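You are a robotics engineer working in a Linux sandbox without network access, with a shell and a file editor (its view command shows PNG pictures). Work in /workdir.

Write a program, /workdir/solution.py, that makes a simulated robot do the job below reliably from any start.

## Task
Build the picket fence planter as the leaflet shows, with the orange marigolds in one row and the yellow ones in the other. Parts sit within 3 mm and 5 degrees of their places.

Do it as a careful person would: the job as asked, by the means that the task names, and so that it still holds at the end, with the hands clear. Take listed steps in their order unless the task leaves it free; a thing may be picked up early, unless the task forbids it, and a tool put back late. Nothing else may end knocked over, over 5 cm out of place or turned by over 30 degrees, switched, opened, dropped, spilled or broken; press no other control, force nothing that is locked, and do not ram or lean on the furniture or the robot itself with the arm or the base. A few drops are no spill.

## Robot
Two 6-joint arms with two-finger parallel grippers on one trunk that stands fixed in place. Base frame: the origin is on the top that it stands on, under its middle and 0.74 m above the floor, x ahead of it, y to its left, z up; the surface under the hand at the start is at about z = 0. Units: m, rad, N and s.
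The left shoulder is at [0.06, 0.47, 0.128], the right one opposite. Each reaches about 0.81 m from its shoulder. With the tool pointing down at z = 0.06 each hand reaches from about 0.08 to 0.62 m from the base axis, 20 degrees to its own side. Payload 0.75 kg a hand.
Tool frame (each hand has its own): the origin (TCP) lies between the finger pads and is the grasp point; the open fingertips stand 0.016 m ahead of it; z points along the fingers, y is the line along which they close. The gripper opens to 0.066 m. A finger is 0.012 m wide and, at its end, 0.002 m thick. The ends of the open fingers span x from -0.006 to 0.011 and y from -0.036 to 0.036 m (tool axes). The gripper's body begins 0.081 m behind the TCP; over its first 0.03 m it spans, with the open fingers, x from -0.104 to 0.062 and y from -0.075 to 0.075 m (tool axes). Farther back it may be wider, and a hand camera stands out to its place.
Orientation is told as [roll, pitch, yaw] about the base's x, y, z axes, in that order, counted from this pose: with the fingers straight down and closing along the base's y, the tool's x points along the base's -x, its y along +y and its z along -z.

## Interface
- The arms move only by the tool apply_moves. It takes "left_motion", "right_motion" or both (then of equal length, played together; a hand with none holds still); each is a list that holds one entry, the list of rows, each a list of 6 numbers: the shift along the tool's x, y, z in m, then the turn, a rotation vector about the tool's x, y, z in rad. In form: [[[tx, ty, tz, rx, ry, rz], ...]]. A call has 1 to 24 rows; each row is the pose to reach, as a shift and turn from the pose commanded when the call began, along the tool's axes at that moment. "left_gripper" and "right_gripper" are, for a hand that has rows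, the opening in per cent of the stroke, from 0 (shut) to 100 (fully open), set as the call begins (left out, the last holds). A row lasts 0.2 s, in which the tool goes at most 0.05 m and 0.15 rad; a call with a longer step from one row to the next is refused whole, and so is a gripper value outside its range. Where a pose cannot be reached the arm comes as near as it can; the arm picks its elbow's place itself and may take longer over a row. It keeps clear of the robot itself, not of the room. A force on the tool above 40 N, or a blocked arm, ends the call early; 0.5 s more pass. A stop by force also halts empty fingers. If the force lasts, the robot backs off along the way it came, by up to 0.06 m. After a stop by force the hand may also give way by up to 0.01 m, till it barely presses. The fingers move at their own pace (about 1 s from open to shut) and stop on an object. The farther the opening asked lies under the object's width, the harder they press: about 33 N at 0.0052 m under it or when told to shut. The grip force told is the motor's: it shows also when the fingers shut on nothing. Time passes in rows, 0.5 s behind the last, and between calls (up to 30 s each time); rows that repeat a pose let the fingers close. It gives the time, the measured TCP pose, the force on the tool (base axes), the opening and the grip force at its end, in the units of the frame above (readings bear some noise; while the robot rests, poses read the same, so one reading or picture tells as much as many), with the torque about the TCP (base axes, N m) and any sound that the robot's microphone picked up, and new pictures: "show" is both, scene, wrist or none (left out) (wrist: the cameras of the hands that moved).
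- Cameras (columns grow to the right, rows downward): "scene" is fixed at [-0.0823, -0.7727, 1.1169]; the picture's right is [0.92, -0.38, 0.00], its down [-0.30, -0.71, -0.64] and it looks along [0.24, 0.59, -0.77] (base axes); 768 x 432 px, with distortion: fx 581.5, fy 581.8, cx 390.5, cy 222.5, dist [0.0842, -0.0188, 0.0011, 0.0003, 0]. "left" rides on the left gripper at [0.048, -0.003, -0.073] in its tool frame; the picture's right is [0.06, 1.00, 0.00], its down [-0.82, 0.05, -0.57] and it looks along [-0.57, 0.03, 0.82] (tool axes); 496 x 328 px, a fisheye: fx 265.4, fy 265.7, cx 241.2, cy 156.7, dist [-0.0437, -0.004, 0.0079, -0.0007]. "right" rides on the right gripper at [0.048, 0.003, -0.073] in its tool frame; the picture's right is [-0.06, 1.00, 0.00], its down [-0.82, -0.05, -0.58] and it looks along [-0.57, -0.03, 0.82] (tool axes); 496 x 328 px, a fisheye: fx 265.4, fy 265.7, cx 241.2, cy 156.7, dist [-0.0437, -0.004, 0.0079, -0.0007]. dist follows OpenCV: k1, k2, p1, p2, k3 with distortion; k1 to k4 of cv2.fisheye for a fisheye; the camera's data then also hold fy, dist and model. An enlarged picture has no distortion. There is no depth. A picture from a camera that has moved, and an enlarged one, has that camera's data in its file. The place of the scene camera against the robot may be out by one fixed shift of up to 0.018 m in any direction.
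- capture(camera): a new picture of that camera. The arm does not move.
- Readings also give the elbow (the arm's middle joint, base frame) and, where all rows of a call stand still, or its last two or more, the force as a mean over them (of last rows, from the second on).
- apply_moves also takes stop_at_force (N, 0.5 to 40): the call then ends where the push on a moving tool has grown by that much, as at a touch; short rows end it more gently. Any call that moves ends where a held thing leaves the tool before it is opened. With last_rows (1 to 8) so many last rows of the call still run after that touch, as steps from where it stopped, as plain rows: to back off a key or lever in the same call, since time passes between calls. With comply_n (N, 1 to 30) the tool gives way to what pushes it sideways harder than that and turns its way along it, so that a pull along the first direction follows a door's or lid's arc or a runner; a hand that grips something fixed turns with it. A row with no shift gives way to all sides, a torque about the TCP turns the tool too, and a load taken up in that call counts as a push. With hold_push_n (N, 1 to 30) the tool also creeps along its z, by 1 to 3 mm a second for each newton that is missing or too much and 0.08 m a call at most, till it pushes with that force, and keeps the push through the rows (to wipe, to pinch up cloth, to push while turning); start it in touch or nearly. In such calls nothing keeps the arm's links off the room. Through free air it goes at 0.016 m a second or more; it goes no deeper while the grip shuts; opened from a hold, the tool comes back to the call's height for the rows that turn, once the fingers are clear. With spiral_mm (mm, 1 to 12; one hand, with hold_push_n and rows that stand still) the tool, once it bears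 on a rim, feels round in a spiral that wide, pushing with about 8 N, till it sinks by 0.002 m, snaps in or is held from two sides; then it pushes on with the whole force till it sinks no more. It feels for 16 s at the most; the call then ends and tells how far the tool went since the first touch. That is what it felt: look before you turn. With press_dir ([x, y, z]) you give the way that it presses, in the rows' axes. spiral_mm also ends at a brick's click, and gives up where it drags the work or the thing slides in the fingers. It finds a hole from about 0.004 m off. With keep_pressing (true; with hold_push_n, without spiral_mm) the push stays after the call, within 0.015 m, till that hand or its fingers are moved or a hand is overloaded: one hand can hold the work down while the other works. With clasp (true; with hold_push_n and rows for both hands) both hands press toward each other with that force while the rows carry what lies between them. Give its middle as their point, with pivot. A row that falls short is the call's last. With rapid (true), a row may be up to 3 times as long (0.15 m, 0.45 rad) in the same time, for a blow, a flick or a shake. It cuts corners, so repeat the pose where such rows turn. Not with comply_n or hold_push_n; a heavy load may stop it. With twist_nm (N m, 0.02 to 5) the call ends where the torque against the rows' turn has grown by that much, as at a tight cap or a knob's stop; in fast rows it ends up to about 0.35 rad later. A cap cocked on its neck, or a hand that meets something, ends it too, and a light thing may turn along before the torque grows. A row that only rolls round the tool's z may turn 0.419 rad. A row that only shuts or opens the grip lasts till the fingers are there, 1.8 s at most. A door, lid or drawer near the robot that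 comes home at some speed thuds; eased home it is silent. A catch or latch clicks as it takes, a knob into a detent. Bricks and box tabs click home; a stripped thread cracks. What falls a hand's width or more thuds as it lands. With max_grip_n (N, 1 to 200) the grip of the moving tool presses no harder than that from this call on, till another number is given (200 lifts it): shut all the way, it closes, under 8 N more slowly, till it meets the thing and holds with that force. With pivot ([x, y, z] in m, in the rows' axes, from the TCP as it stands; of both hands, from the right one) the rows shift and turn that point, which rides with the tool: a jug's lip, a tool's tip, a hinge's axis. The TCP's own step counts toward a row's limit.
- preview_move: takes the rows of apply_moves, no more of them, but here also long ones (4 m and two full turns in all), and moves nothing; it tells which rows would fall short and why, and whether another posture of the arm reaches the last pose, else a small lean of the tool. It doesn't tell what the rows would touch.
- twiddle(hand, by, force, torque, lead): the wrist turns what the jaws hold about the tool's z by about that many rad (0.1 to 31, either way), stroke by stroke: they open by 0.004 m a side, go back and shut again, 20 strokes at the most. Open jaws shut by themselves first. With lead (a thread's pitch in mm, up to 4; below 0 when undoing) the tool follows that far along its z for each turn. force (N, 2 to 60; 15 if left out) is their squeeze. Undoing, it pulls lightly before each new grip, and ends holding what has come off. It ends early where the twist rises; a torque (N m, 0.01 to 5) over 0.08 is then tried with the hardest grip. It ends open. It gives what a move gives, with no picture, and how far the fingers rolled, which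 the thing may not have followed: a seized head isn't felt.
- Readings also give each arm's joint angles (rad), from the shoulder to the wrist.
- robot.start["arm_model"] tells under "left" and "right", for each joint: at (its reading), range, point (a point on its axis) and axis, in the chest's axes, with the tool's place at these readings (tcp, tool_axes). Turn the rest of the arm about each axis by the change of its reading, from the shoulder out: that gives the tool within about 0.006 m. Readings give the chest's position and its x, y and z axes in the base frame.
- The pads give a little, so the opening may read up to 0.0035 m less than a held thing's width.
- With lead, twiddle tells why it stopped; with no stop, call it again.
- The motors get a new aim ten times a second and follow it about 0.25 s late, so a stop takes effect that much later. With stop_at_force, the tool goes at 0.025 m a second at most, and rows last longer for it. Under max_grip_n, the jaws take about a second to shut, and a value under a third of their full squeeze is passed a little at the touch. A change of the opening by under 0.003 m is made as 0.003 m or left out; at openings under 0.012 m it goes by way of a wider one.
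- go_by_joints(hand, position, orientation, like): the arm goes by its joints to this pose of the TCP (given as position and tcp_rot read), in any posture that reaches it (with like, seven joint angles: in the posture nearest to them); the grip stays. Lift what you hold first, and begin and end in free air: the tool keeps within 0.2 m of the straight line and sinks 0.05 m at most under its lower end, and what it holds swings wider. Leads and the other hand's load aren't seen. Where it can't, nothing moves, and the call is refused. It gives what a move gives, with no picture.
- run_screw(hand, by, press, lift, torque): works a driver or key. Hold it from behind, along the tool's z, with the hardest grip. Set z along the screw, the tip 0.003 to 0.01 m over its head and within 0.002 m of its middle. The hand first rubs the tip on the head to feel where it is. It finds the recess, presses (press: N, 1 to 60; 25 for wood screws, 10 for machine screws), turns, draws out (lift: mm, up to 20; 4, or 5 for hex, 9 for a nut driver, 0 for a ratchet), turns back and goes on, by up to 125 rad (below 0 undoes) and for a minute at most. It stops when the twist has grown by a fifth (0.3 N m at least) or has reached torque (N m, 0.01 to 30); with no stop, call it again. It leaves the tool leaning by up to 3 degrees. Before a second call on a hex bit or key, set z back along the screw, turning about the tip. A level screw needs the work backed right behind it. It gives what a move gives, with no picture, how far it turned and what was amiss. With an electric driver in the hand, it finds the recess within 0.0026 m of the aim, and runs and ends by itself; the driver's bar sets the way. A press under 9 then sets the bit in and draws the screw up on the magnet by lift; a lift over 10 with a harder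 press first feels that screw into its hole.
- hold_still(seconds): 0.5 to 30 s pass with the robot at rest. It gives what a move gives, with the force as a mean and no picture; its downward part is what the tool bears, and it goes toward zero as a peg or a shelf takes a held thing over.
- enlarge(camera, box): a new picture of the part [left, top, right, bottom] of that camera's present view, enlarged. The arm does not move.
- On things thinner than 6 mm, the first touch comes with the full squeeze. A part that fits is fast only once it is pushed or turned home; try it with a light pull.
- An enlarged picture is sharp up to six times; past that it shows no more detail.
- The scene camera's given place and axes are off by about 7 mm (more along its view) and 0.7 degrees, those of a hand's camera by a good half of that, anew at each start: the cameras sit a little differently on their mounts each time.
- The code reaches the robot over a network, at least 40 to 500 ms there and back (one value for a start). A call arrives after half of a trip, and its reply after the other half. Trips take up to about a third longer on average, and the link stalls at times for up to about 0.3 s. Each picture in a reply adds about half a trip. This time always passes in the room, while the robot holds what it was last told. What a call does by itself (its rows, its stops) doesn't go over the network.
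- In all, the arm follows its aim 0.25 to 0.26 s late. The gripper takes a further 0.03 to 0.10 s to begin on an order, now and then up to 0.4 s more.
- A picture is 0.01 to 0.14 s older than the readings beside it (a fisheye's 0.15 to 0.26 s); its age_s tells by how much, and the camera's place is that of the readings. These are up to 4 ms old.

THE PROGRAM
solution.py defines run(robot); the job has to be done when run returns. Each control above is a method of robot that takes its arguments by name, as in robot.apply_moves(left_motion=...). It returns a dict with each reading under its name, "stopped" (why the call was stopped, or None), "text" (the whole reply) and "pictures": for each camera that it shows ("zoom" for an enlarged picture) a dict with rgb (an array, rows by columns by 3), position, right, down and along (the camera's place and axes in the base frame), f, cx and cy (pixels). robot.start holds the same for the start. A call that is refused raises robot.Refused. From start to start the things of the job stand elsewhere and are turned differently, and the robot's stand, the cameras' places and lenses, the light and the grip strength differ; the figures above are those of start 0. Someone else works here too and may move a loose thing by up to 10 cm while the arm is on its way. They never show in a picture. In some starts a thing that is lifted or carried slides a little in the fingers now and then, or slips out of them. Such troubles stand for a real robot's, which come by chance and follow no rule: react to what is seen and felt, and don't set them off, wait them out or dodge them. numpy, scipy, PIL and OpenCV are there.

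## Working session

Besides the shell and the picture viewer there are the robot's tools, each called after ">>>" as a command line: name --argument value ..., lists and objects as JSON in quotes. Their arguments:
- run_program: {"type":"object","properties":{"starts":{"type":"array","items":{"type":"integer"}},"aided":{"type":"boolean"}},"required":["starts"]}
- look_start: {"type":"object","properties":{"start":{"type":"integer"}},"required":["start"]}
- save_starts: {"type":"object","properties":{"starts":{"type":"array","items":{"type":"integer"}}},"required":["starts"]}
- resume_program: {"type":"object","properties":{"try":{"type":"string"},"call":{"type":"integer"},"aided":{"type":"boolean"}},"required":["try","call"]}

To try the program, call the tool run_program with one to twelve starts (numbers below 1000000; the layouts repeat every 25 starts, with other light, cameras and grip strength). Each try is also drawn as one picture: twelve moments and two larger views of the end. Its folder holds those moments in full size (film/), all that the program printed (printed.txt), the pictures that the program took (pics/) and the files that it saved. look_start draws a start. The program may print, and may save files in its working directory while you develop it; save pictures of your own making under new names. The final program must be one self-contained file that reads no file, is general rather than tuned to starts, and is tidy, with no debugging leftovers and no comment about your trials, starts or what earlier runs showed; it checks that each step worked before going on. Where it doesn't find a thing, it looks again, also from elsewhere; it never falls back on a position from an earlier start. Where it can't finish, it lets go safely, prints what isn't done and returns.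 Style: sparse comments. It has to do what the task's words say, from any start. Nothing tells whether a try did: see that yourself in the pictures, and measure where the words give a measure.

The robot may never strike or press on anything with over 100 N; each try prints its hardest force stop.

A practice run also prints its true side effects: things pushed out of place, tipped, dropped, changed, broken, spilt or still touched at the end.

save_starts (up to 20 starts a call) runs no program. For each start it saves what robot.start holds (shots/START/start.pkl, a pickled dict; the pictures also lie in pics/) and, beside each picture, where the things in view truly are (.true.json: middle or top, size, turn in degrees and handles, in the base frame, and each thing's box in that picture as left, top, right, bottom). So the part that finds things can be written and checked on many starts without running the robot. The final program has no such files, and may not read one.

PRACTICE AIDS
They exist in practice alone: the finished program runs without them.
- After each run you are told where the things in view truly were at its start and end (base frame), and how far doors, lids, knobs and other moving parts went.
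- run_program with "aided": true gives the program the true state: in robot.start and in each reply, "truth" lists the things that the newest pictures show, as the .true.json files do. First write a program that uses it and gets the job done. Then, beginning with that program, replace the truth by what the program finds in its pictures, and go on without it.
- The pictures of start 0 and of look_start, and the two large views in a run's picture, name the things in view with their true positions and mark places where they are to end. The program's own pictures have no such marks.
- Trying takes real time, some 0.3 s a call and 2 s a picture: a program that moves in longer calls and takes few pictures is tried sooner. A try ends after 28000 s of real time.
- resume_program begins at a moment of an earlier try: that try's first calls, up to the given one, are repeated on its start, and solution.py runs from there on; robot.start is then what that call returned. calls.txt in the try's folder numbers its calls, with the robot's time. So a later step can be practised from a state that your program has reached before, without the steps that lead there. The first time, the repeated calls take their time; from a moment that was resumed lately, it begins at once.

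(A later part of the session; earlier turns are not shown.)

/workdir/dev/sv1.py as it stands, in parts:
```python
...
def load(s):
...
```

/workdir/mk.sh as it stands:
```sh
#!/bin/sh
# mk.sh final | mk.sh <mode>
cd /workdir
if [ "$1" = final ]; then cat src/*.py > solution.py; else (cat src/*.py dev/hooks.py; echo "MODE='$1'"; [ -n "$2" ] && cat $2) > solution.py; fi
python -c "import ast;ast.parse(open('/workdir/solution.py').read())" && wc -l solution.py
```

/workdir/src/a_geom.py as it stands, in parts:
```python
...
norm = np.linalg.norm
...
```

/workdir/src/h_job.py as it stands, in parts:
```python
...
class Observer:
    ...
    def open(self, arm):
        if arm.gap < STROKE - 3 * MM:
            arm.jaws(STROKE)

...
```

```bash
cd /workdir && cp solution.py /tmp/harness051.py && ./mk.sh final && cmp solution.py old/solution_051.py; sed -n 1,46p src/g_plan.py; sed -n 147,209p src/g_plan.py; sed -n 168,262p src/h_job.py; sed -n 264,293p src/h_job.py; sed -n 342,400p src/h_job.py
```

```text
2081 solution.py


# ---------------------------------------------------------------- choosing grips

Seat = namedtuple("Seat", "parent local entry hover stops")
Placing = namedtuple("Placing", "cost seat local stop")
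Pick = namedtuple("Pick", "cost arm part grip turn")
Meeting = namedtuple("Meeting", "cost q grip turn")
Nudge = namedtuple("Nudge", "cost arm flower pose way travel")
NO_WAY = Placing(np.inf, None, None, None)
BACK_OFF = 50 * MM
HAND_OVER = 2.5
JAW_PLAY, JAW_STEP = 3 * MM, 3.2 * MM


def sits(part, seat):
    off = nearest(inv(seat.parent.pose @ seat.local) @ part.pose, part.kind.turns, pose())
    mouth = part.kind.hull.feet + seat.entry * EZ
    return norm(place(off, mouth) - mouth, axis=1).max() < 3 * MM and off[2, 2] > np.cos(5.5 * DEG)


def head_offset(flower, seat):
    return place(inv(seat.parent.pose @ seat.local) @ flower.pose, flower.kind.shape.heart * EZ)[:2]


def cornered(flower, seat, leeway):
    """A tall flower that leans into a corner of its square hole stands too far from its place."""
    return np.abs(head_offset(flower, seat)).min() > leeway


def strain(room, stations, floor=0.0):
    """The cost of passing through stations, each a tool pose and an opening; infinite if barred."""
    arm, postures, space = room.arm, [], FAR
    for T, _ in stations:
        postures.append(arm.solve(T))
        if postures[-1] is None or np.abs(postures[-1] - postures[0]).max() > 1.2:
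            return np.inf
    for T, gap in stations:
        space = min(space, room.hand(T, gap, floor))
        if space < 0.8 * MM:
            return np.inf
    if any(room.forearm(q) < 6 * MM for q in postures):
        return np.inf
    return 4 * max(0.3 - min(map(arm.ease, postures)), 0) + 2 * max(1 - space / (4.5 * MM), 0)


class Planting:
    """Chooses the rows and the order of the holes so that no flower bars the way for a later one."""
    KINDS = (ORANGE, YELLOW)
    LAYOUTS = [frozenset((hole, (hole // 3 + swap) % 2) for hole in range(6)) for swap in (0, 1)]

    def __init__(self, scene):
        stops = [(BLOCK_TOP - depth * MM, cost) for depth, cost in ((28, 0), (20, 0.2), (15, 0.7), (11, 1.6))]
        self.scene, self.planned_at = scene, pose()
        self.seats = [Seat(scene.block, pose(hole - BLOCK_TOP * EZ), BLOCK_TOP, BLOCK_TOP + 48 * MM, stops) for hole in HOLES]

    @cache
    def effort(self, hole, colour, planted):
        scene, kind = self.scene, self.KINDS[colour]
        coming = [(self.KINDS[c].hull, scene.block.pose @ self.seats[h].local) for h, c in planted]
        planner = Planner(scene, kind, [self.seats[hole]], coming, scene.flowers)
        costs = []
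        for arm in scene.arms:
            costs.append(9.0)
            for grip in sorted(kind.grips, key=lambda g: g.cost):
                if grip.pose[2, 2] < 0 and grip.cost + 0.5 < costs[-1]:
                    costs[-1] = min(costs[-1], grip.cost + planner.placing(arm, grip).cost)
        return min(costs) + 0.3 * min(max(costs), 4)

    def choices(self, planted, layout):
        """The flowers that may come next, each with the least effort to finish after it."""
        wanted = layout - planted
        return [(self.effort(*step, planted) + min(self.choices(planted | {step}, layout), default=[0])[0], step)
                for step in wanted if step[1] == min(colour for _, colour in wanted)]

    def next(self):
        """The kind of flower that is due and its holes; None when all are in."""
        if norm(place(self.scene.block.pose, HOLES) - place(self.planned_at, HOLES), axis=1).max() > 15 * MM:
            self.planned_at = self.scene.block.pose
            self.effort.cache_clear()
        standing = {(hole, self.KINDS[1] is flower.kind) for hole, seat in enumerate(self.seats)
                    for flower in self.scene.flowers if flower.known and sits(flower, seat)}
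        most = max(len(layout & standing) for layout in self.LAYOUTS)
        choices = sorted(choice for layout in self.LAYOUTS if len(layout & standing) == most
                         for choice in self.choices(layout & standing, layout))
        if not choices:
            return None
        holes = {hole for effort, (hole, _) in choices if effort < choices[0][0] + 0.6}
        return self.KINDS[choices[0][1][1]], [self.seats[hole] for hole in sorted(holes)]


def nudges(scene, flower, seat):
    """Poses in which one closing finger moves a flower's head from a corner to the middle of a side."""
    heart, offset = place(flower.pose, flower.kind.shape.heart * EZ), head_offset(flower, seat)
    for arm, axis in itertools.product(scene.arms, (0, 1)):
        room, along = Room(scene, arm, [flower], True), -np.sign(offset[axis]) * seat.parent.pose[:3, axis]
        lean = np.interp(abs(offset[axis]) / MM, (0, 3.2, 4.2), (0, 3.2, 5.6)) * MM
        travel = lean + np.interp(abs(offset[1 - axis]) / MM, (3, 4.5), (0, -1.2)) * MM
        for aside, tilt, slant, roll in itertools.product((0, 0.2, -0.2, 0.4, -0.4), np.arange(-72, 73, 12) * DEG,
                                                          (0, 0.25, -0.25), HALF_TURNS):
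            way = rot(EZ * aside) @ along
            R = rot(way * tilt) @ frame(-EZ, cross(EZ, way)) @ rot(EX * slant)
            T = pose(heart + travel * along + JAW_PLAY * way, R) @ roll @ pose((5 * MM - FINGERTIP) * EZ)
            cost = strain(room, [(backed(T, by), STROKE) for by in (0, 20 * MM, BACK_OFF)] + [(T, 38 * MM)])
            if cost < np.inf:
                cost += 5 * aside ** 2 + abs(slant) + 0.2 * tilt ** 2 + (abs(offset[1 - axis]) < 3.5 * MM)
                yield Nudge(cost, arm, flower, T, way, travel)


    def refit(self, part, sights, spread, pivot, tries=8, sag=0.0):
        """The part's pose near where it is thought to be, or up to sag below that; else None."""
        guess, fits, back = part.pose, [], inv(part.pose @ pivot)
        shape = part.kind.shape.gripped if part.parent in self.scene.arms else part.kind.shape

        def merit(fit):
            return (fit.share - 0.012 * norm(untwist(back @ fit.pose @ pivot) / spread)) * fit.count ** 0.3

        for attempt in range(tries):
            fits.append(fit_edges(sights, shape, guess, spread, 12 * MM, pivot))
            best = max(fits, key=merit)
            if attempt and best.share > 0.62:
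                break
            guess = part.pose @ pivot @ twist(rng.normal(size=6) * spread * min(1 + attempt, 2.5)) @ inv(pivot)
            if sag and attempt % 3 == 1:
                guess = shifted(part.pose, -sag * (0.618 * (attempt // 3 + 1) % 1) * EZ)
        if part in self.scene.panels:
            fits += [fit_edges(sights, shape, best.pose @ pose(x * EX), spread, 0, pivot) for x in (PICKET_PITCH, -PICKET_PITCH)]
            best = max(fits, key=merit)
        latest = fit_edges(sights[-1:], shape, best.pose, (0.4 * MM, 0.004), 0)
        return best.pose if best.count > 50 and min(best.share, latest.share if latest.count > 30 else 1) > 0.38 else None

    def locate(self, part, looks):
        flower, upright = part in self.scene.flowers, part.pose[2, 2] > 0.999
        spread = vec(3 * MM, 3 * MM, MM, 0.02, 0.005, 0.02) if upright and not flower else np.repeat([3 * MM, 0.04], 3)
        T = self.refit(part, [self.scene.sight(look, [part]) for look in looks], spread, pose(part.kind.hull.middle))
        if T is None:
            in_holder = part.parent in self.scene.holders
            (part.parent if in_holder and self.landmark(looks[-1], part.parent) is None else part).forget()
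            raise Trouble(f"the {part.kind.name} is not where it was")
        if flower:
            T = pose(T[:3, 3], swing(part.pose[:3, 2], T[:3, 2]) @ part.pose[:3, :3])
        part.put(T, part.parent if isinstance(part.parent, Thing) else None)

    def watch(self, arm, parts, looks, move=True):
        """Adds a look at the parts and the base to looks, with the camera's pose in the base's frame."""
        scene, earlier = self.scene, [look for look, _ in looks]
        groups = [np.vstack([part.features() for part in parts]), scene.base.points(20 * MM)]
        for attempt in range(3):
            earlier.append(self.view(arm, groups, [*parts, scene.base], earlier, 0.26) if move or attempt
                           else scene.look(arm, np.vstack(groups)))
            anchor = self.landmark(earlier[-1], scene.base)
            if anchor is not None:
                looks.append((earlier[-1], anchor))
                return
        scene.base.forget()
        raise Trouble("the base is not where it was")

    def measure_load(self, holder, looks, slack=1.0):
        """Refits a held part to looks, each given with the camera's pose in the base's frame, or None."""
        scene, part, sights = self.scene, holder.load, []
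        for look, anchor in looks:
            sight = scene.sight(look, [part], None if anchor is None else scene.base.pose @ anchor)
            sights.append(sight._replace(camera=holder.pose @ inv(holder.tool(look.other_q)) @ sight.camera))
        spread = slack * vec(3 * MM, 1.5 * MM, 3 * MM, 0.02, 0.08, 0.02)
        T = self.refit(part, sights, spread, inv(part.local), int(24 * slack), slack * 25 * MM)
        if T is None:
            raise Trouble(f"the {part.kind.name} is not seen in the hand")
        part.put(T, holder)

    def measure_block(self, looks):
        """The stem block has some play between the ribs of the base."""
        scene = self.scene
        sights = [scene.sight(look, [scene.block], scene.base.pose @ anchor) for look, anchor in looks]
        centred = nearest(scene.base.pose @ pose(PLATE * EZ), HALF_TURNS, scene.block.pose)
        fit = fit_edges(sights, BLOCK.shape, centred, vec(0.6 * MM, 0.6 * MM, 0.1 * MM, 5e-4, 5e-4, 0.008), 2 * MM)
        feet = BLOCK.hull.feet
        if fit.share > 0.4 and norm(place(fit.pose, feet) - place(centred, feet), axis=1).max() < 2.4 * MM:
            scene.block.put(fit.pose, scene.base)

    def check(self, watcher, placed, thorough=False):
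        """Measures where parts, each given with its seat, have come to rest."""
        scene, looks = self.scene, []
        self.park(scene.other(watcher))
        for _ in range(3 if thorough else 1):
            self.watch(watcher, [part for part, _ in placed], looks, move=thorough)
        for _ in range(3):
            self.watch(watcher, [part for part, _ in placed], looks)
            if thorough:
                self.measure_block(looks)
            unseen = []
            for part, seat in placed:
                sights = [scene.sight(look, [part], scene.base.pose @ anchor) for look, anchor in looks]
                T = self.refit(part, sights, vec(0.7 * MM, 0.7 * MM, 6 * MM, 0.03, 0.03, 0.01), pose(20 * MM * EZ))
                if T is None:
                    unseen.append(part)
                else:
                    part.put(T, seat.parent)
            placed = [(part, seat) for part, seat in placed if part in unseen or not sits(part, seat)]
            if not placed:
                return
        for part in unseen:
            part.forget()
        raise Trouble(f"the {placed[0][0].kind.name} does not sit in its place")

class Builder(Observer):
    """Takes the parts and puts them in, step by step."""

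    def __init__(self, robot):
        super().__init__(robot)
        base, home, slot = self.scene.base, [(-MM, 0)], (POST - PLATE, POST + 15 * MM)
        self.steps = [(BLOCK, [Seat(base, pose(PLATE * EZ), 3 * MM, POST + 10 * MM, home)]),
                      (LONG, [Seat(base, flat(0, y * MM, 0, PLATE), *slot, home) for y in (42, -42)]),
                      (SHORT, [Seat(base, flat(x * MM, 0, PI / 2, PLATE), *slot, home) for x in (87, -87)])]
        self.planting = Planting(self.scene)

    def close_on(self, arm, part, grip, turn):
        T = part.pose @ turn @ grip.pose
        if abs(arm.gap - grip.opening) > 3 * MM:
            arm.jaws(grip.opening)
        arm.approach(T)
        arm.jaws(0, grip.force)
        if not arm.holds(grip):
            arm.jaws(grip.opening)
            raise Trouble(f"the fingers missed the {part.kind.name}")
        slide = untwist(inv(arm.pose) @ T) * (1, 0, 1, 0, 1, 0)
        part.put(arm.pose @ twist(slide) @ inv(grip.pose), arm)
        arm.load, arm.grip, arm.setbacks = part, grip, 0

    def let_go(self, arm):
        arm.relax()
        arm.jaws(arm.grip.loose)
        arm.load = None
        arm.withdraw(backed(arm.pose, BACK_OFF))

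    def insert(self, arm, placing):
        scene, part, seat, watcher, looks = self.scene, arm.load, placing.seat, self.scene.other(arm), []

        def above(height):
            return shifted(seat.parent.pose @ placing.local, height * EZ) @ inv(part.local)

        self.park(watcher)
        self.go(arm, arm.solve(above(seat.hover)))
        arm.settle(above(seat.hover), tries=2)
        for _ in range(2):
            self.watch(watcher, [part], looks)
        self.measure_load(arm, looks)
        arm.glide(above(seat.entry + 7 * MM), 10 * MM)
        self.watch(watcher, [part], looks, move=False)
        self.measure_load(arm, looks, 0.4)
        feet, height = place(part.local, part.kind.hull.feet), seat.entry + MM
        arm.settle(above(height + 2 * MM), feet, 0.7 * MM, 12)
        arm.settle(above(height), feet, 0.7 * MM, 3)
        arm.settle(above(height), feet, 1.6 * MM, 4)
        while height > placing.stop:
            height = max(placing.stop, height - np.clip(seat.entry + 2 * MM - height, 3 * MM, 8 * MM))
            arm.steer(above(height), free=False)
            lag = arm.miss(above(height), feet)[:, 2].mean()
            at_mouth = height + lag > seat.entry - 5 * MM
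            if lag > (7 if at_mouth else 11 if arm.presses else 25) * MM:
                arm.glide(above(seat.hover), start=above(height + lag), free=False)
                raise Trouble(f"the {part.kind.name} does not go in")
        for push in (0, 4, 10, 18):
            if arm.miss(above(height), feet)[:, 2].mean() > 2.5 * MM and not arm.presses:
                arm.steer(above(height - push * MM), free=False)
        part.put(seat.parent.pose @ placing.local, seat.parent)
        self.let_go(arm)
        scene.base.put(scene.base.pose)
        self.check(watcher, [(part, seat)])

    def deliver(self, arm, seats):
        part = arm.load
        planner, held = Planner(self.scene, part.kind, seats), arm.grip._replace(pose=inv(part.local))
        best = planner.placing(arm, held)
        for more in range(2):
            if best.cost > (more + 1) * (HAND_OVER + 1):
                best = min(best, planner.hand_over(arm, held, more), key=lambda way: way.cost)
        if best.cost == np.inf:
            self.set_down(arm)
        elif isinstance(best, Meeting):
            self.hand_over(arm, best)
        else:
            self.insert(arm, best)

    def head_shift(self, nudge):
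        """How far along the nudge's way the hand's camera finds the head from where it was."""
        scene, flower = self.scene, nudge.flower
        sight = scene.sight(scene.look(nudge.arm, flower.features()), [flower])
        spread, pivot = vec(MM, MM, MM, 0.02, 0.02, 1e-4), pose(BLOCK_TOP / 2 * EZ)
        fit = fit_edges([sight], flower.kind.shape, flower.pose, spread, 6 * MM, pivot)
        if fit.share < 0.35:
            raise Trouble(f"the {flower.kind.name} is not where it was")
        return nudge.way @ place(fit.pose - flower.pose, flower.kind.shape.heart * EZ)
```

```bash
cd /workdir/dev && python - <<'E'
from lib import *
for f in sorted(glob.glob('/tmp/ef*.pkl')+glob.glob('/tmp/ar*.pkl')):
    r=pickle.load(open(f,'rb'))
    try: print(f[5:-4],'block',r[2][[0,1,5]].round(1),'max vs base %.1f'%max(norm(o['base']) for o in r[0]),' '.join('%s%d(%.1f,%.1f)'%('OY'[not o['o']],o['h'],*o['blk']) for o in sorted(r[0],key=lambda o:(-o['o'],o['h']))))
    except Exception as e: print(f,e)
E
cd ..; sed -n 1,52p src/c_parts.py
```

```text
ar192 block [-0.4 -0.5  9.7] max vs base 3.0 O3(2.7,1.2) O4(2.5,0.5) O5(2.7,0.5) Y0(1.7,-1.7) Y1(1.7,-1.9) Y2(1.7,-2.0)
ar198 block [  0.7  -0.3 -13.1] max vs base 3.3 O3(2.8,-0.3) O4(1.4,1.3) O5(2.7,1.1) Y0(-0.6,-1.8) Y1(-1.7,-1.6) Y2(2.0,-1.7)
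ar200 block [-0.   0.4 -9.3] max vs base 3.4 O3(2.7,1.1) O4(2.5,0.5) O5(2.7,0.8) Y0(-1.8,-1.8) Y1(2.0,-1.7) Y2(1.1,1.6)
ar213 block [-0.9  0.8  5.2] max vs base 4.0 O3(-2.2,-0.4) O4(-2.7,0.6) O5(-2.5,1.0) Y0(-1.8,1.7) Y1(-1.7,1.7) Y2(1.9,-1.8)
ef166 block [0.4 0.9 0.5] max vs base 4.8 O3(2.3,3.1) O4(0.8,-2.7) O5(-2.4,-0.6) Y0(1.3,-2.7) Y1(-1.0,-2.3) Y2(1.1,-1.5)
ef167 block [ 0.1 -0.3 -3.8] max vs base 2.7 O3(2.1,0.7) O4(2.7,0.1) O5(-2.4,0.8) Y0(-1.6,-1.5) Y1(0.9,-1.9) Y2(-1.5,-1.9)
ef168 block [-0.  -0.5  9.5] max vs base 3.7 O0(1.4,-2.1) O1(-2.7,-0.5) O2(-2.8,-0.9) Y3(2.0,-1.9) Y4(1.8,0.9) Y5(-2.4,1.7)
ef169 block [ 0.5 -0.8 -5.9] max vs base 3.6 O3(-3.3,0.1) O4(3.0,-0.5) O5(-2.7,0.2) Y0(-1.9,-0.4) Y1(1.8,-1.3) Y2(1.7,0.1)
ef170 block [-0.3  0.5  4.9] max vs base 3.4 O0(2.8,-1.6) O1(-2.6,-0.0) O2(-2.8,-1.3) Y3(1.6,-1.5) Y4(-2.0,1.9) Y5(-1.1,1.8)
ef171 block [0.2 0.6 2.1] max vs base 3.0 O0(-3.0,-0.8) O1(2.6,0.3) O2(-2.8,0.1) Y3(2.0,1.3) Y4(-1.3,1.6) Y5(-1.9,-0.1)
ef172 block [ 0.9 -0.7  0.6] max vs base 3.7 O3(-2.5,-1.2) O4(-1.0,2.8) O5(2.6,-0.4) Y0(2.0,2.5) Y1(-1.1,-2.1) Y2(-0.9,-1.9)
ef173 block [  0.6   0.1 -16.3] max vs base 3.4 O3(-3.1,0.9) O4(2.7,-0.8) O5(-2.3,0.0) Y0(-1.1,-1.4) Y1(-1.1,-2.2) Y2(1.1,-0.8)
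ef174 block [-0.8 -0.3 13. ] max vs base 3.7 O3(-2.7,-0.7) O4(-2.6,-0.3) O5(2.5,-0.4) Y0(-1.7,-1.7) Y1(-0.9,-2.2) Y2(1.4,0.8)
ef175 block [-0.4 -0.9  5.4] max vs base 3.5 O3(-2.7,-0.0) O4(2.4,0.3) O5(-2.7,-1.0) Y0(-1.5,1.0) Y1(1.6,-1.7) Y2(-1.8,0.4)
ef176 block [-0.9  0.5 -2.3] max vs base 3.7 O3(-2.7,-0.7) O4(2.2,0.6) O5(0.8,-1.7) Y0(-1.8,-1.6) Y1(1.9,1.7) Y2(1.7,-1.7)
ef177 block [-0.9 -0.9  1.3] max vs base 4.2 O3(-2.9,-0.9) O4(2.1,-1.7) O5(-2.9,0.4) Y0(-1.7,1.8) Y1(-1.9,-1.6) Y2(1.6,-0.3)
ef178 block [ 0.5 -0.6 -8.4] max vs base 3.1 O3(-2.5,-0.2) O4(-2.4,0.1) O5(2.4,-0.3) Y0(1.5,-1.3) Y1(-1.4,-2.4) Y2(-0.5,1.7)
ef179 block [-0.2  0.1  8.8] max vs base 2.8 O3(2.4,0.4) O4(-0.4,2.7) O5(2.4,-1.2) Y0(-1.7,1.3) Y1(-1.7,1.5) Y2(1.5,-1.9)
ef180 block [-0.8 -0.7  1.2] max vs base 3.9 O3(2.3,-1.0) O4(2.3,-1.0) O5(-2.9,1.0) Y0(-2.3,-1.7) Y1(-2.2,-1.8) Y2(-1.9,-2.1)
ef181 block [0.9 0.9 2.1] max vs base 3.7 O3(2.7,0.1) O4(-2.6,0.9) O5(-2.9,-1.2) Y0(-0.9,1.8) Y1(-1.8,1.8) Y2(-0.8,-2.0)
ef182 block [-0.1  0.1 12.8] max vs base 3.4 O0(0.7,2.4) O1(-2.4,0.1) O2(-2.7,-0.5) Y3(2.1,1.6) Y4(-1.9,-1.4) Y5(-0.4,2.1)
ef183 block [ 0.5  0.3 -5.9] max vs base 3.2 O3(-2.5,0.2) O4(2.6,0.9) O5(-2.8,0.8) Y0(2.0,-1.6) Y1(-1.6,-1.8) Y2(2.0,-2.0)
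ef184 block [ 1.  -0.9  1.6] max vs base 3.8 O0(2.6,-0.7) O1(2.4,1.1) O2(2.8,1.1) Y3(1.7,2.2) Y4(1.6,2.0) Y5(1.5,1.2)
ef185 block [-0.1  0.4 -9.6] max vs base 3.3 O0(2.7,0.4) O1(2.6,-0.3) O2(2.8,-0.3) Y3(1.5,2.0) Y4(-1.4,1.8) Y5(1.7,0.2)
ef186 block [ 0.3 -0.4 -0. ] max vs base 3.6 O3(-2.5,0.5) O4(-2.8,-1.1) O5(-2.5,-1.4) Y0(-1.9,-1.8) Y1(1.9,-2.3) Y2(-0.5,-2.3)
ef187 block [ 0.8 -0.1  6.2] max vs base 3.4 O3(-3.0,0.4) O4(-2.8,-0.5) O5(-2.5,0.5) Y0(-1.5,1.7) Y1(-0.2,-2.2) Y2(1.9,-1.9)
ef188 block [ 0.3 -0.9  2.5] max vs base 3.5 O3(2.2,-0.8) O4(-2.8,0.7) O5(2.8,0.4) Y0(-1.6,2.2) Y1(1.7,-2.1) Y2(-1.9,-1.9)
ef189 block [ 0.5 -0.7 -1.1] max vs base 3.3 O3(-2.8,-0.1) O4(-2.8,0.8) O5(-3.0,0.1) Y0(1.8,-1.7) Y1(1.8,-1.5) Y2(-2.0,0.4)
ef190 block [-1.  -0.1  0.4] max vs base 3.9 O0(2.5,-0.9) O1(-2.6,0.1) O2(-2.8,-0.9) Y3(-1.9,1.8) Y4(0.5,1.8) Y5(-2.0,-1.5)
ef191 block [ 1.  -0.8  1.8] max vs base 3.2 O3(-2.6,-0.7) O4(2.2,0.3) O5(-2.5,-0.4) Y0(0.5,-2.2) Y1(1.8,0.8) Y2(-1.5,-2.3)
ef192 block [-0.5 -0.2  9.6] max vs base 3.2 O3(3.1,1.0) O4(2.7,0.2) O5(2.9,0.0) Y0(2.1,-1.6) Y1(1.9,-2.1) Y2(2.0,-2.2)
ef193 block [ 0.5 -0.4 -5.6] max vs base 3.6 O3(-2.7,-0.6) O4(3.0,0.8) O5(-2.4,0.3) Y0(1.9,-1.8) Y1(-1.5,-2.2) Y2(1.9,-1.7)
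ef194 block [0.7 0.5 9.9] max vs base 3.7 O0(2.7,0.7) O1(2.7,1.0) O2(-2.4,-1.0) Y3(2.1,0.2) Y4(2.0,2.0) Y5(2.1,-1.9)
ef195 block [-0.7 -0.5 -7.6] max vs base 3.4 O0(2.9,0.0) O1(2.3,0.9) O2(-2.7,-0.5) Y3(1.3,-1.3) Y4(-1.5,1.8) Y5(-1.0,1.8)
ef196 block [ 0.6  0.3 13.6] max vs base 3.3 O0(-2.4,-0.9) O1(1.9,0.8) O2(-2.6,-0.7) Y3(1.2,-1.9) Y4(1.7,1.0) Y5(1.5,-1.2)
ef197 block [ 0.7  0.5 10.1] max vs base 3.6 O3(-2.7,0.6) O4(2.6,-1.2) O5(-2.7,-1.0) Y0(2.1,-1.9) Y1(-1.7,-2.2) Y2(1.7,-1.5)
ef198 block [  0.6  -0.3 -13. ] max vs base 3.5 O3(2.8,-0.4) O4(1.8,1.4) O5(3.1,1.0) Y0(-0.9,-1.7) Y1(-1.6,-1.7) Y2(2.0,-1.5)
ef199 block [ 0.2 -0.8 -0.8] max vs base 3.5 O3(-2.5,-0.9) O4(2.7,-1.1) O5(2.6,-1.2) Y0(-1.6,-2.0) Y1(1.4,-1.9) Y2(2.2,-1.6)
ef200 block [  0.    0.6 -10. ] max vs base 3.4 O3(2.8,0.9) O4(2.6,0.5) O5(2.5,0.9) Y0(-1.9,-1.8) Y1(2.0,-1.6) Y2(1.0,1.6)


# ---------------------------------------------------------------- the kit and the hands

HOLE_RADIUS = 3 * MM
PLATE, POST, BLOCK_TOP, FINGERTIP = 12 * MM, 70 * MM, 36 * MM, 16 * MM
PICKET_PITCH = 18.7 * MM
STROKE = 66 * MM
GENTLE, FEATHER = 15, 3
HOLES = [side * vec(x, 17.5, 0) * MM + BLOCK_TOP * EZ for side in (1, -1) for x in (62.5, 12.5, -37.5)]
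Grip = namedtuple("Grip", "pose width loose opening cost force", defaults=(200,))
Kind = namedtuple("Kind", "name shape hull patches grips turns rests", defaults=((), (), (), ()))
HALF_TURNS = [flat(0, 0, 0), flat(0, 0, PI)]


class Stalk(Shape):
    """A flower, turned about z, with the tip of its stem at the origin."""
    STEM = 2.45
    CALYX = [(-39, STEM), (-33.5, 5.8), (-25.5, 7.2)]
    HEAD = [(-25.5, 7.2), (-23.7, 13.8), (-19, 17), (-14, 18.2), (-9, 17), (-5, 14), (-1.8, 9.3), (0, 3)]
    BALL = vec(18.2, 18.2, 13.5) * MM

    def __init__(self, colour, length, flatten=1.0):
        stem = np.array([(0, 0.7), (4, self.STEM), (length + self.CALYX[0][0], self.STEM)])
        parts = [stem, np.add(self.CALYX, (length, 0)), np.add(self.HEAD, (length, 0))]
        super().__init__([turned(part) for part in parts])
        self.colour, self.neck, self.heart = colour, stem[-1, 0] * MM, (length - 13.5) * MM
        rings = []
        for part, step, rough in zip(parts, (2.5, 1.5), (0, 0.2)):
            for a, b in zip(part, part[1:]):
                slope = np.arctan2(*(b - a)[::-1])
                rings += [(*p * MM, slope, rough * MM, side) for side in (1, -1)
                          for p in np.linspace(a, b, 3 + int(norm(b - a) / step))[1:-1]]
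        self.rings, self.scale = np.array(rings), vec(1, flatten, 1)
        self.features = np.vstack([np.outer(np.linspace(0, 1, 30) ** 1.4 * self.neck, EZ), self.skin(30 * MM)])
        if flatten == 1:
            self.gripped = Stalk(colour, length, 0.75)

    def outline(self, eye):
        eye = eye / self.scale
        z, r, slope, rough, side = self.rings.T[..., None]
        cosine = (r + np.tan(slope) * (eye[2] - z)) / (np.hypot(*eye[:2]) + 1e-9)
        a = np.arctan2(eye[1], eye[0]) + side * np.arccos(np.clip(cosine, -1, 1))
        out = np.hstack([np.cos(a), np.sin(a), 0 * a])
        far = (eye - self.heart * EZ) / self.BALL
        rim = circle(48) @ frame(far, vec(0.31, 0.57, 0.76)).T
        points = np.vstack([out * r + z * EZ, self.heart * EZ + unit(rim + far / (far @ far)) * self.BALL])
        along = np.vstack([side * (out * np.sin(slope) + np.cos(slope) * EZ), unit(cross(far, rim) * self.BALL)])
        seen = np.append(np.abs(cosine) < 1, [True] * len(rim)) & ~self.hides(eye, points, -0.3 * MM)
        return points[seen] * self.scale, unit(along[seen] * self.scale), np.append(rough, [0.7 * MM] * len(rim))[seen]

    def likeness(self, view, line, inward, rough):
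```

View /workdir/runs/051_start213/film.png

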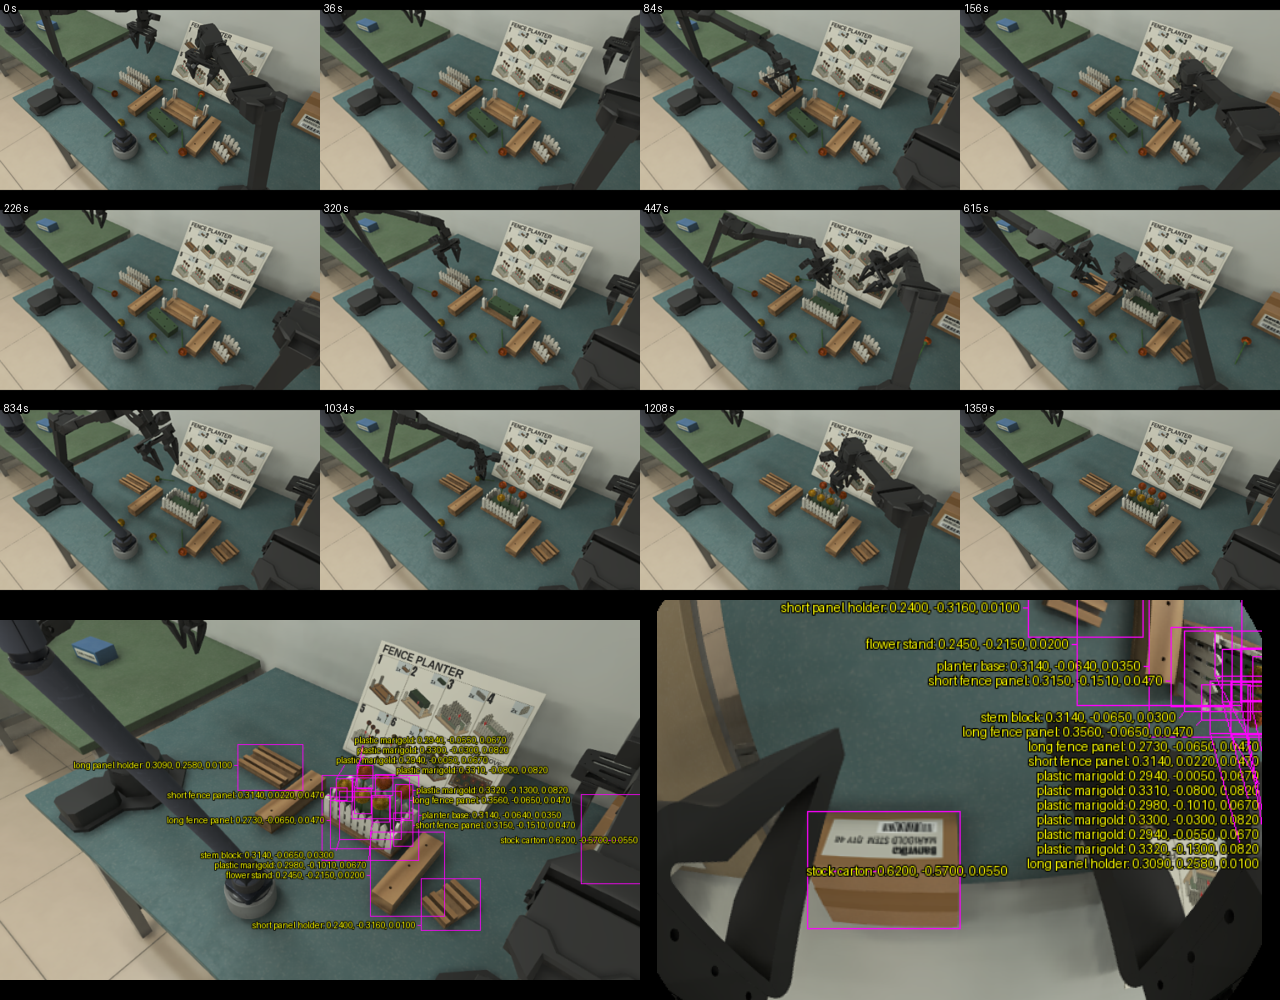

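```bash
cd /workdir && sed -n 1,110p src/f_motion.py; sed -n 104,200p src/d_arm.py; cat dev/feas.py | head -30; sed -n 70,100p src/c_parts.py
```

```text
# ---------------------------------------------------------------- free space

FAR = 30 * MM
LEVERS = vec(0.6, 0.6, 0.45, 0.2, 0.25, 0.12)
UNSEEN = Shape([slab(1000, 1000, (-10, 150)), stack(((460, 1000), 1000, 0), ((580, 1000), 1000, 280))])
WALL = Shape([slab((0, 500), 1000, (0, 1500))])


class Room:
    """The obstacles as one arm meets them."""

    def __init__(self, scene, arm, skip=(), alone=False, coming=()):
        self.arm = arm
        bodies = [(t.kind.hull, t.pose) for t in scene.things if t.known and t not in skip and t.parent is not arm]
        bodies += [*coming, (POLE, pose()), arm.bodies()[0]] + scene.other(arm).bodies()[:1 if alone else 4]
        if scene.leaflet.known:
            bodies.append((WALL, pose((scene.leaflet.pose[0, 3] + 0.11) * EX)))
        else:
            bodies.append((UNSEEN, pose()))
        self.bodies = [(shape, inv(T)) for shape, T in bodies]

    def around(self, points, berth=0.0, floor=0.0):
        """The distance from the points to the nearest obstacle, up to FAR."""
        berth = np.broadcast_to(berth, len(points))
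        room = min(FAR, (points[:, 2] - berth).min() - floor)
        middle = (points.min(axis=0) + points.max(axis=0)) / 2
        radius = norm(points - middle, axis=1).max() + berth.max()
        for shape, back in self.bodies:
            centre = place(back, middle)
            if room > 0 and norm(centre - np.clip(centre, shape.low, shape.high)) < radius + room:
                local = place(back, points)
                near = np.all(np.maximum(shape.low - local, local - shape.high) < (room + berth)[:, None], axis=1)
                if near.any():
                    room = min(room, (shape.distance(local[near]) - berth[near]).min())
        return room

    def hand(self, T, gap, floor=0.0):
        points, berth = hand_skin(round(gap / MM))
        return self.around(place(T, points), berth, floor)

    def forearm(self, q):
        _, _, forearm, tool = self.arm.limbs(q)
        own = FOREARM.distance(place(inv(forearm) @ tool, np.vstack([PALM[0], PALM[3]]) * MM)).min()
        return min(self.around(place(forearm, FOREARM.skin(30 * MM)), 5 * MM), 3 * own)

    def clearances(self, q):
        """The room around the hand, the forearm and the load."""
        arm, T = self.arm, self.arm.tool(q)
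        load = self.around(place(T @ arm.load.local, arm.load.kind.hull.skin(8 * MM))) if arm.load else FAR
        return vec(self.hand(T, arm.gap), self.forearm(q), load)

    def posture(self, q):
        return self.clearances(q).min()

    def route(self, goal, effort):
        """Corners of a free way through joint space, or None."""
        arm, start = self.arm, self.arm.q
        ends = [(q, self.clearances(q) - 2 * MM) for q in (start, goal)]
        least_ease = min(0, arm.ease(start) - 0.02)

        def length(a, b):
            return norm((b - a) * LEVERS)

        def roomy(q, berth):
            eased = np.minimum(*(room + 0.1 * length(q, end) for end, room in ends))
            return np.all(self.clearances(q) > np.minimum(berth, eased))

        def free(a, b, berth=22 * MM):
            line = rng.permutation(np.linspace(a, b, 2 + int(length(a, b) / (14 * MM)))[1:])
            return all(arm.ease(q) > least_ease for q in line) and all(roomy(q, berth) for q in line)

        for lift in np.outer((0, 0.15, 0.3, 0.5), np.eye(6)[1]):
            for vias in ([start - lift], [goal - lift], [start - lift, goal - lift]) if lift.any() else [[]]:
                if all(free(a, b) for a, b in zip([start] + vias, vias + [goal])):
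                    return vias + [goal]
        trees = [[[start]], [[goal]]]
        for attempt in range(effort):
            trees.reverse()
            tight = (vec(22, 15, 20) if attempt < 500 else vec(16, 12, 15)) * MM
            aim = rng.choice([start, goal, (start + goal) / 2]) + rng.normal(size=6) * 0.5 + vec(0, -0.4, 0.1, 0, 0, 0)
            path = min(trees[0], key=lambda p: length(p[-1], aim))
            path = path[:rng.integers(len(path)) + 1] if rng.random() < 0.3 else path
            q = path[-1] + (aim - path[-1]) * min(1, rng.uniform(0.02, 0.2) / length(path[-1], aim))
            if free(path[-1], q, tight):
                trees[0].append(path + [q])
                rest = min(trees[1], key=lambda p: length(p[-1], q))
                if free(q, rest[-1], tight):
                    corners = (path + [q] + rest[::-1])[::1 if path[0] is start else -1]
                    for k in range(len(corners) - 2, 0, -1):
                        if free(corners[k - 1], corners[k + 1]):
                            del corners[k]
                    return corners[1:]
        return None


def gaze(arm, eye, target, radius, roll, aside):
    """The tool pose that shows a ball around the target as far above the fingertips as it can."""
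    ahead, up = unit(target - eye), np.clip(0.6 - radius / norm(target - eye), 0.08, 0.3)
    return pose(eye, frame(ahead, cross(EZ, ahead)) @ rot(EZ * roll) @ rot(EY * aside) @ rot(EX * -up)) @ inv(arm.eye)


def vantages(scene, arm, groups, skip, earlier, distance, variety):
    """Postures that have each group of points in sight, at an angle to the earlier looks; roughly best first."""
    groups = [group[::1 + len(group) // 50] for group in groups]
    points, room = np.vstack(groups), Room(scene, arm)
    weights = np.concatenate([np.full(len(group), weight / len(group)) for group, weight in zip(groups, (3, 2))])
    target, radius = (points.min(axis=0) + points.max(axis=0)) / 2, 0.4 * norm(np.ptp(points, axis=0))
    blockers = [(shape, T, 3 * MM) for shape, T, *_ in scene.blockers(skip) + scene.other(arm).bodies()]
        leads = [self.LEAD * (b[1] < a[1]) for a, b in zip([self.q] + route, route)]
        self.trim, self.haven = self.TRIM, None
        self.follow([q + lead for k, lead in enumerate(leads) for q in aims[k:k + 2]], 0.75 if self.load else 1.0, rest=1)
        self.haven = self.pose

    def realign(self):
        """After a stop the commanded pose is not known; a move to a stated pose sets it again."""
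        angles = Rotation.from_matrix(self.command[:3, :3] @ DOWN).as_euler("xyz")
        reply = self.call("go_by_joints", hand=self.name, position=self.command[:3, 3].tolist(),
                          orientation=angles.tolist(), like=self.joints)
        self.adrift = bool(reply["stopped"])

    def steer(self, T, free=True):
        """A short move that leans against the joints' friction, which it learns in free air."""
        goal, before = self.solve(T, ease=0.0), self.q
        if goal is None:
            raise Trouble(f"the {self.name} arm cannot reach on")
        aim = goal + self.trim + np.clip((goal - before) * self.EAGER, -self.friction[0], self.friction[1])
        self.follow([aim], 0.3, int(norm(T[:3, 3] - self.pose[:3, 3]) > 8 * MM))
        most = 0.008 if free else 0.004
        self.trim = np.clip(self.trim + np.clip(0.5 * (aim - self.q - self.windup - self.trim), -most, most), -0.06, 0.06)
        for joint in (1, 2) * free:
            way = np.sign(goal[joint] - before[joint])
            excess = np.clip(way * self.windup[joint], 0.003, 0.03) - self.friction[int(way > 0), joint]
            if excess > 0 or way * (self.q - before)[joint] > 0.005:
                self.friction[int(way > 0), joint] += 0.25 * excess

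    @property
    def presses(self):
        return self.windup[1] > 0.055

    def miss(self, T, points):
        return place(self.pose, points) - place(T, points)

    def settle(self, T, points=(FINGERTIP * EZ,), within=1.0 * MM, tries=6, free=True):
        for _ in range(tries):
            if norm(self.miss(T, points) * (1, 1, 0.4), axis=1).max() < within:
                break
            self.steer(T, free)

    def glide(self, T, step=12 * MM, start=None, free=True):
        start = self.pose if start is None else start
        count = int(np.ceil(norm(T[:3, 3] - start[:3, 3]) / step))
        for k in range(count):
            self.steer(blend(start, T, (k + 1) / count), free)

    def approach(self, T):
        self.settle(backed(T, 30 * MM), within=1.5 * MM, tries=3)
        self.glide(T, 10 * MM, backed(T, 30 * MM))
        self.settle(T, tries=4)
        self.relax()

    def withdraw(self, T):
        self.haven = T
        self.glide(T, free=False)

    def relax(self):
        self.follow([self.q + self.trim])

    def jaws(self, opening, force=200):
        options = {self.name + "_gripper": float(np.clip(100 * opening / STROKE, 0, 100)), "max_grip_n": force}
        self.play([self.chain.inverse(self.command)] * (1 if opening else 3), **options)

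    def holds(self, grip):
        return 0.7 * grip.width - 2.2 * MM < self.gap < 1.2 * grip.width + 2 * MM

    def picture(self, points=None):
        """The whole view, or the part of it that holds the points."""
        if points is not None:
            pixels = self.lens.project(place(inv(self.pose @ self.eye), points))
            half = np.clip(np.ptp(pixels, axis=0).max() / 2 + 14, 45, self.lens.size[1] / 2)
            middle = np.clip((pixels.min(axis=0) + pixels.max(axis=0)) / 2, half, self.lens.size - half)
            box = [int(v) for v in (*(middle - half), *(middle + half))]
            return View(self.call("enlarge", camera=self.name, box=box)["pictures"]["zoom"], self.cast)
        return View(self.call("capture", camera=self.name)["pictures"][self.name], self.cast)
from st import *
def _g(g): return '%.0f/%.0f/%+.0f'%(place(g.pose,FINGERTIP*EZ)[2]*1000,-np.degrees(np.arcsin(g.pose[2,2])),g.pose[2,0])
def sim(d):
    sc=restore(d);b=Builder.__new__(Builder);Observer.__init__=lambda s,r:setattr(s,'scene',sc);b.__init__(None)
    for a in sc.arms: a.q=a.solve(pose((.3,a.side*.47,.28),DOWN))
    o=[];t0=time.time()
    for f in list(b.in_the_way()):
        p=Planner(sc,f.kind).pick([f]);o.append('clear:%s'%(p and '%.1f'%p.cost))
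        if p:
            f.put(f.pose,p.arm)
            for k,seat in enumerate(clear_seats(sc,p.arm,f.kind)):
                pl=Planner(sc,f.kind,[seat]).placing(p.arm,p.grip)
                if pl.cost<1.5: f.put(seat.parent.pose@pl.local);o[-1]+='@%d z%.1f'%(k,(f.pose@p.grip.pose)[2,2]);break
    while b.due():
        kind,seats=b.due();parts=b.loose(kind);P=Planner(sc,kind,seats,skip=parts);p=P.pick(parts)
        if not p: o.append('NONE %s %s picks %s'%(kind.name,[(q.pose[:3,3]*1000).round() for q in parts],[len(list(P.picks(q,a))) for q in parts for a in sc.arms]));break
        arm,held=p.arm,p.grip;s=kind.name[:2]+':'+arm.name[0]+'%.1f'%p.cost+('['+_g(held)+']' if p.cost>1.5 else '')
        for k in range(4):
            best=P.placing(arm,held)
            for more in range(2):
                if best.cost>(more+1)*(HAND_OVER+1): best=min(best,P.hand_over(arm,held,more),key=lambda w:w.cost)
            if isinstance(best,Placing): break
            arm,held=sc.other(arm),best.grip;s+='>H['+_g(held)+']'
        if 'mari' in kind.name: s+='d%.0f'%(36-best.stop*1000)+('HEAD' if held.width>.02 else '')
        p.part.put(best.seat.parent.pose@best.local,best.seat.parent);o.append(s)
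    return ' '.join(o)+' (%.0fs)'%(time.time()-t0)
if __name__=='__main__':
    for d in sorted(glob.glob('/workdir/runs/%s_start*'%sys.argv[1]),key=lambda d:int(d.split('start')[1])):
        s=d.split('start')[1]
        if len(sys.argv)<3 or s in sys.argv[2:]: print(s,sim(d),flush=True)


def finger_solids(gap_mm):
    middle = ((-24, 15.5), (5, 25), -35)
    finger = [stack((5, (0, 2), 16), middle), stack(middle, ((-31, 25), (6, 28), -48), ((-24, 19), (6, 28), -78))]
    return mirrored([solid + gap_mm / 2 * EY for solid in finger], x=(1,))


PALM = [slab((-25, 20), 76, (-106, -77)), slab((18, 60), 13, (-103, -72)), slab((-43, 27), 31, (-225, -95)),
        slab((-120, -40), 25, (-150, -100))]
FOREARM = Shape([slab(33, 38, (-35, 320))])
UPPER_ARM = Shape([slab(55, 50, (0, 330))])
ARM_FOOT = Shape([slab((-130, 105), 105, (0, 25)), slab((-130, 65), 65, (0, 165))])
POLE = Shape([turned([(0, 52), (55, 52)]), stack((32, 32, 55), ((-260, 0), 45, 620))])


@cache
def fingers_shape(gap_mm):
    return Shape(finger_solids(gap_mm))


@cache
def hand_shape(gap_mm):
    return Shape(finger_solids(gap_mm) + PALM)


@cache
def hand_skin(gap_mm):
    """Points on the hand, with the extra berth that each is given."""
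    solids = finger_solids(gap_mm)
    skins = [Shape(part).skin(step * MM) for part, step in ((solids[:2], 3.5), (solids[2:], 8), (PALM, 13))]
```

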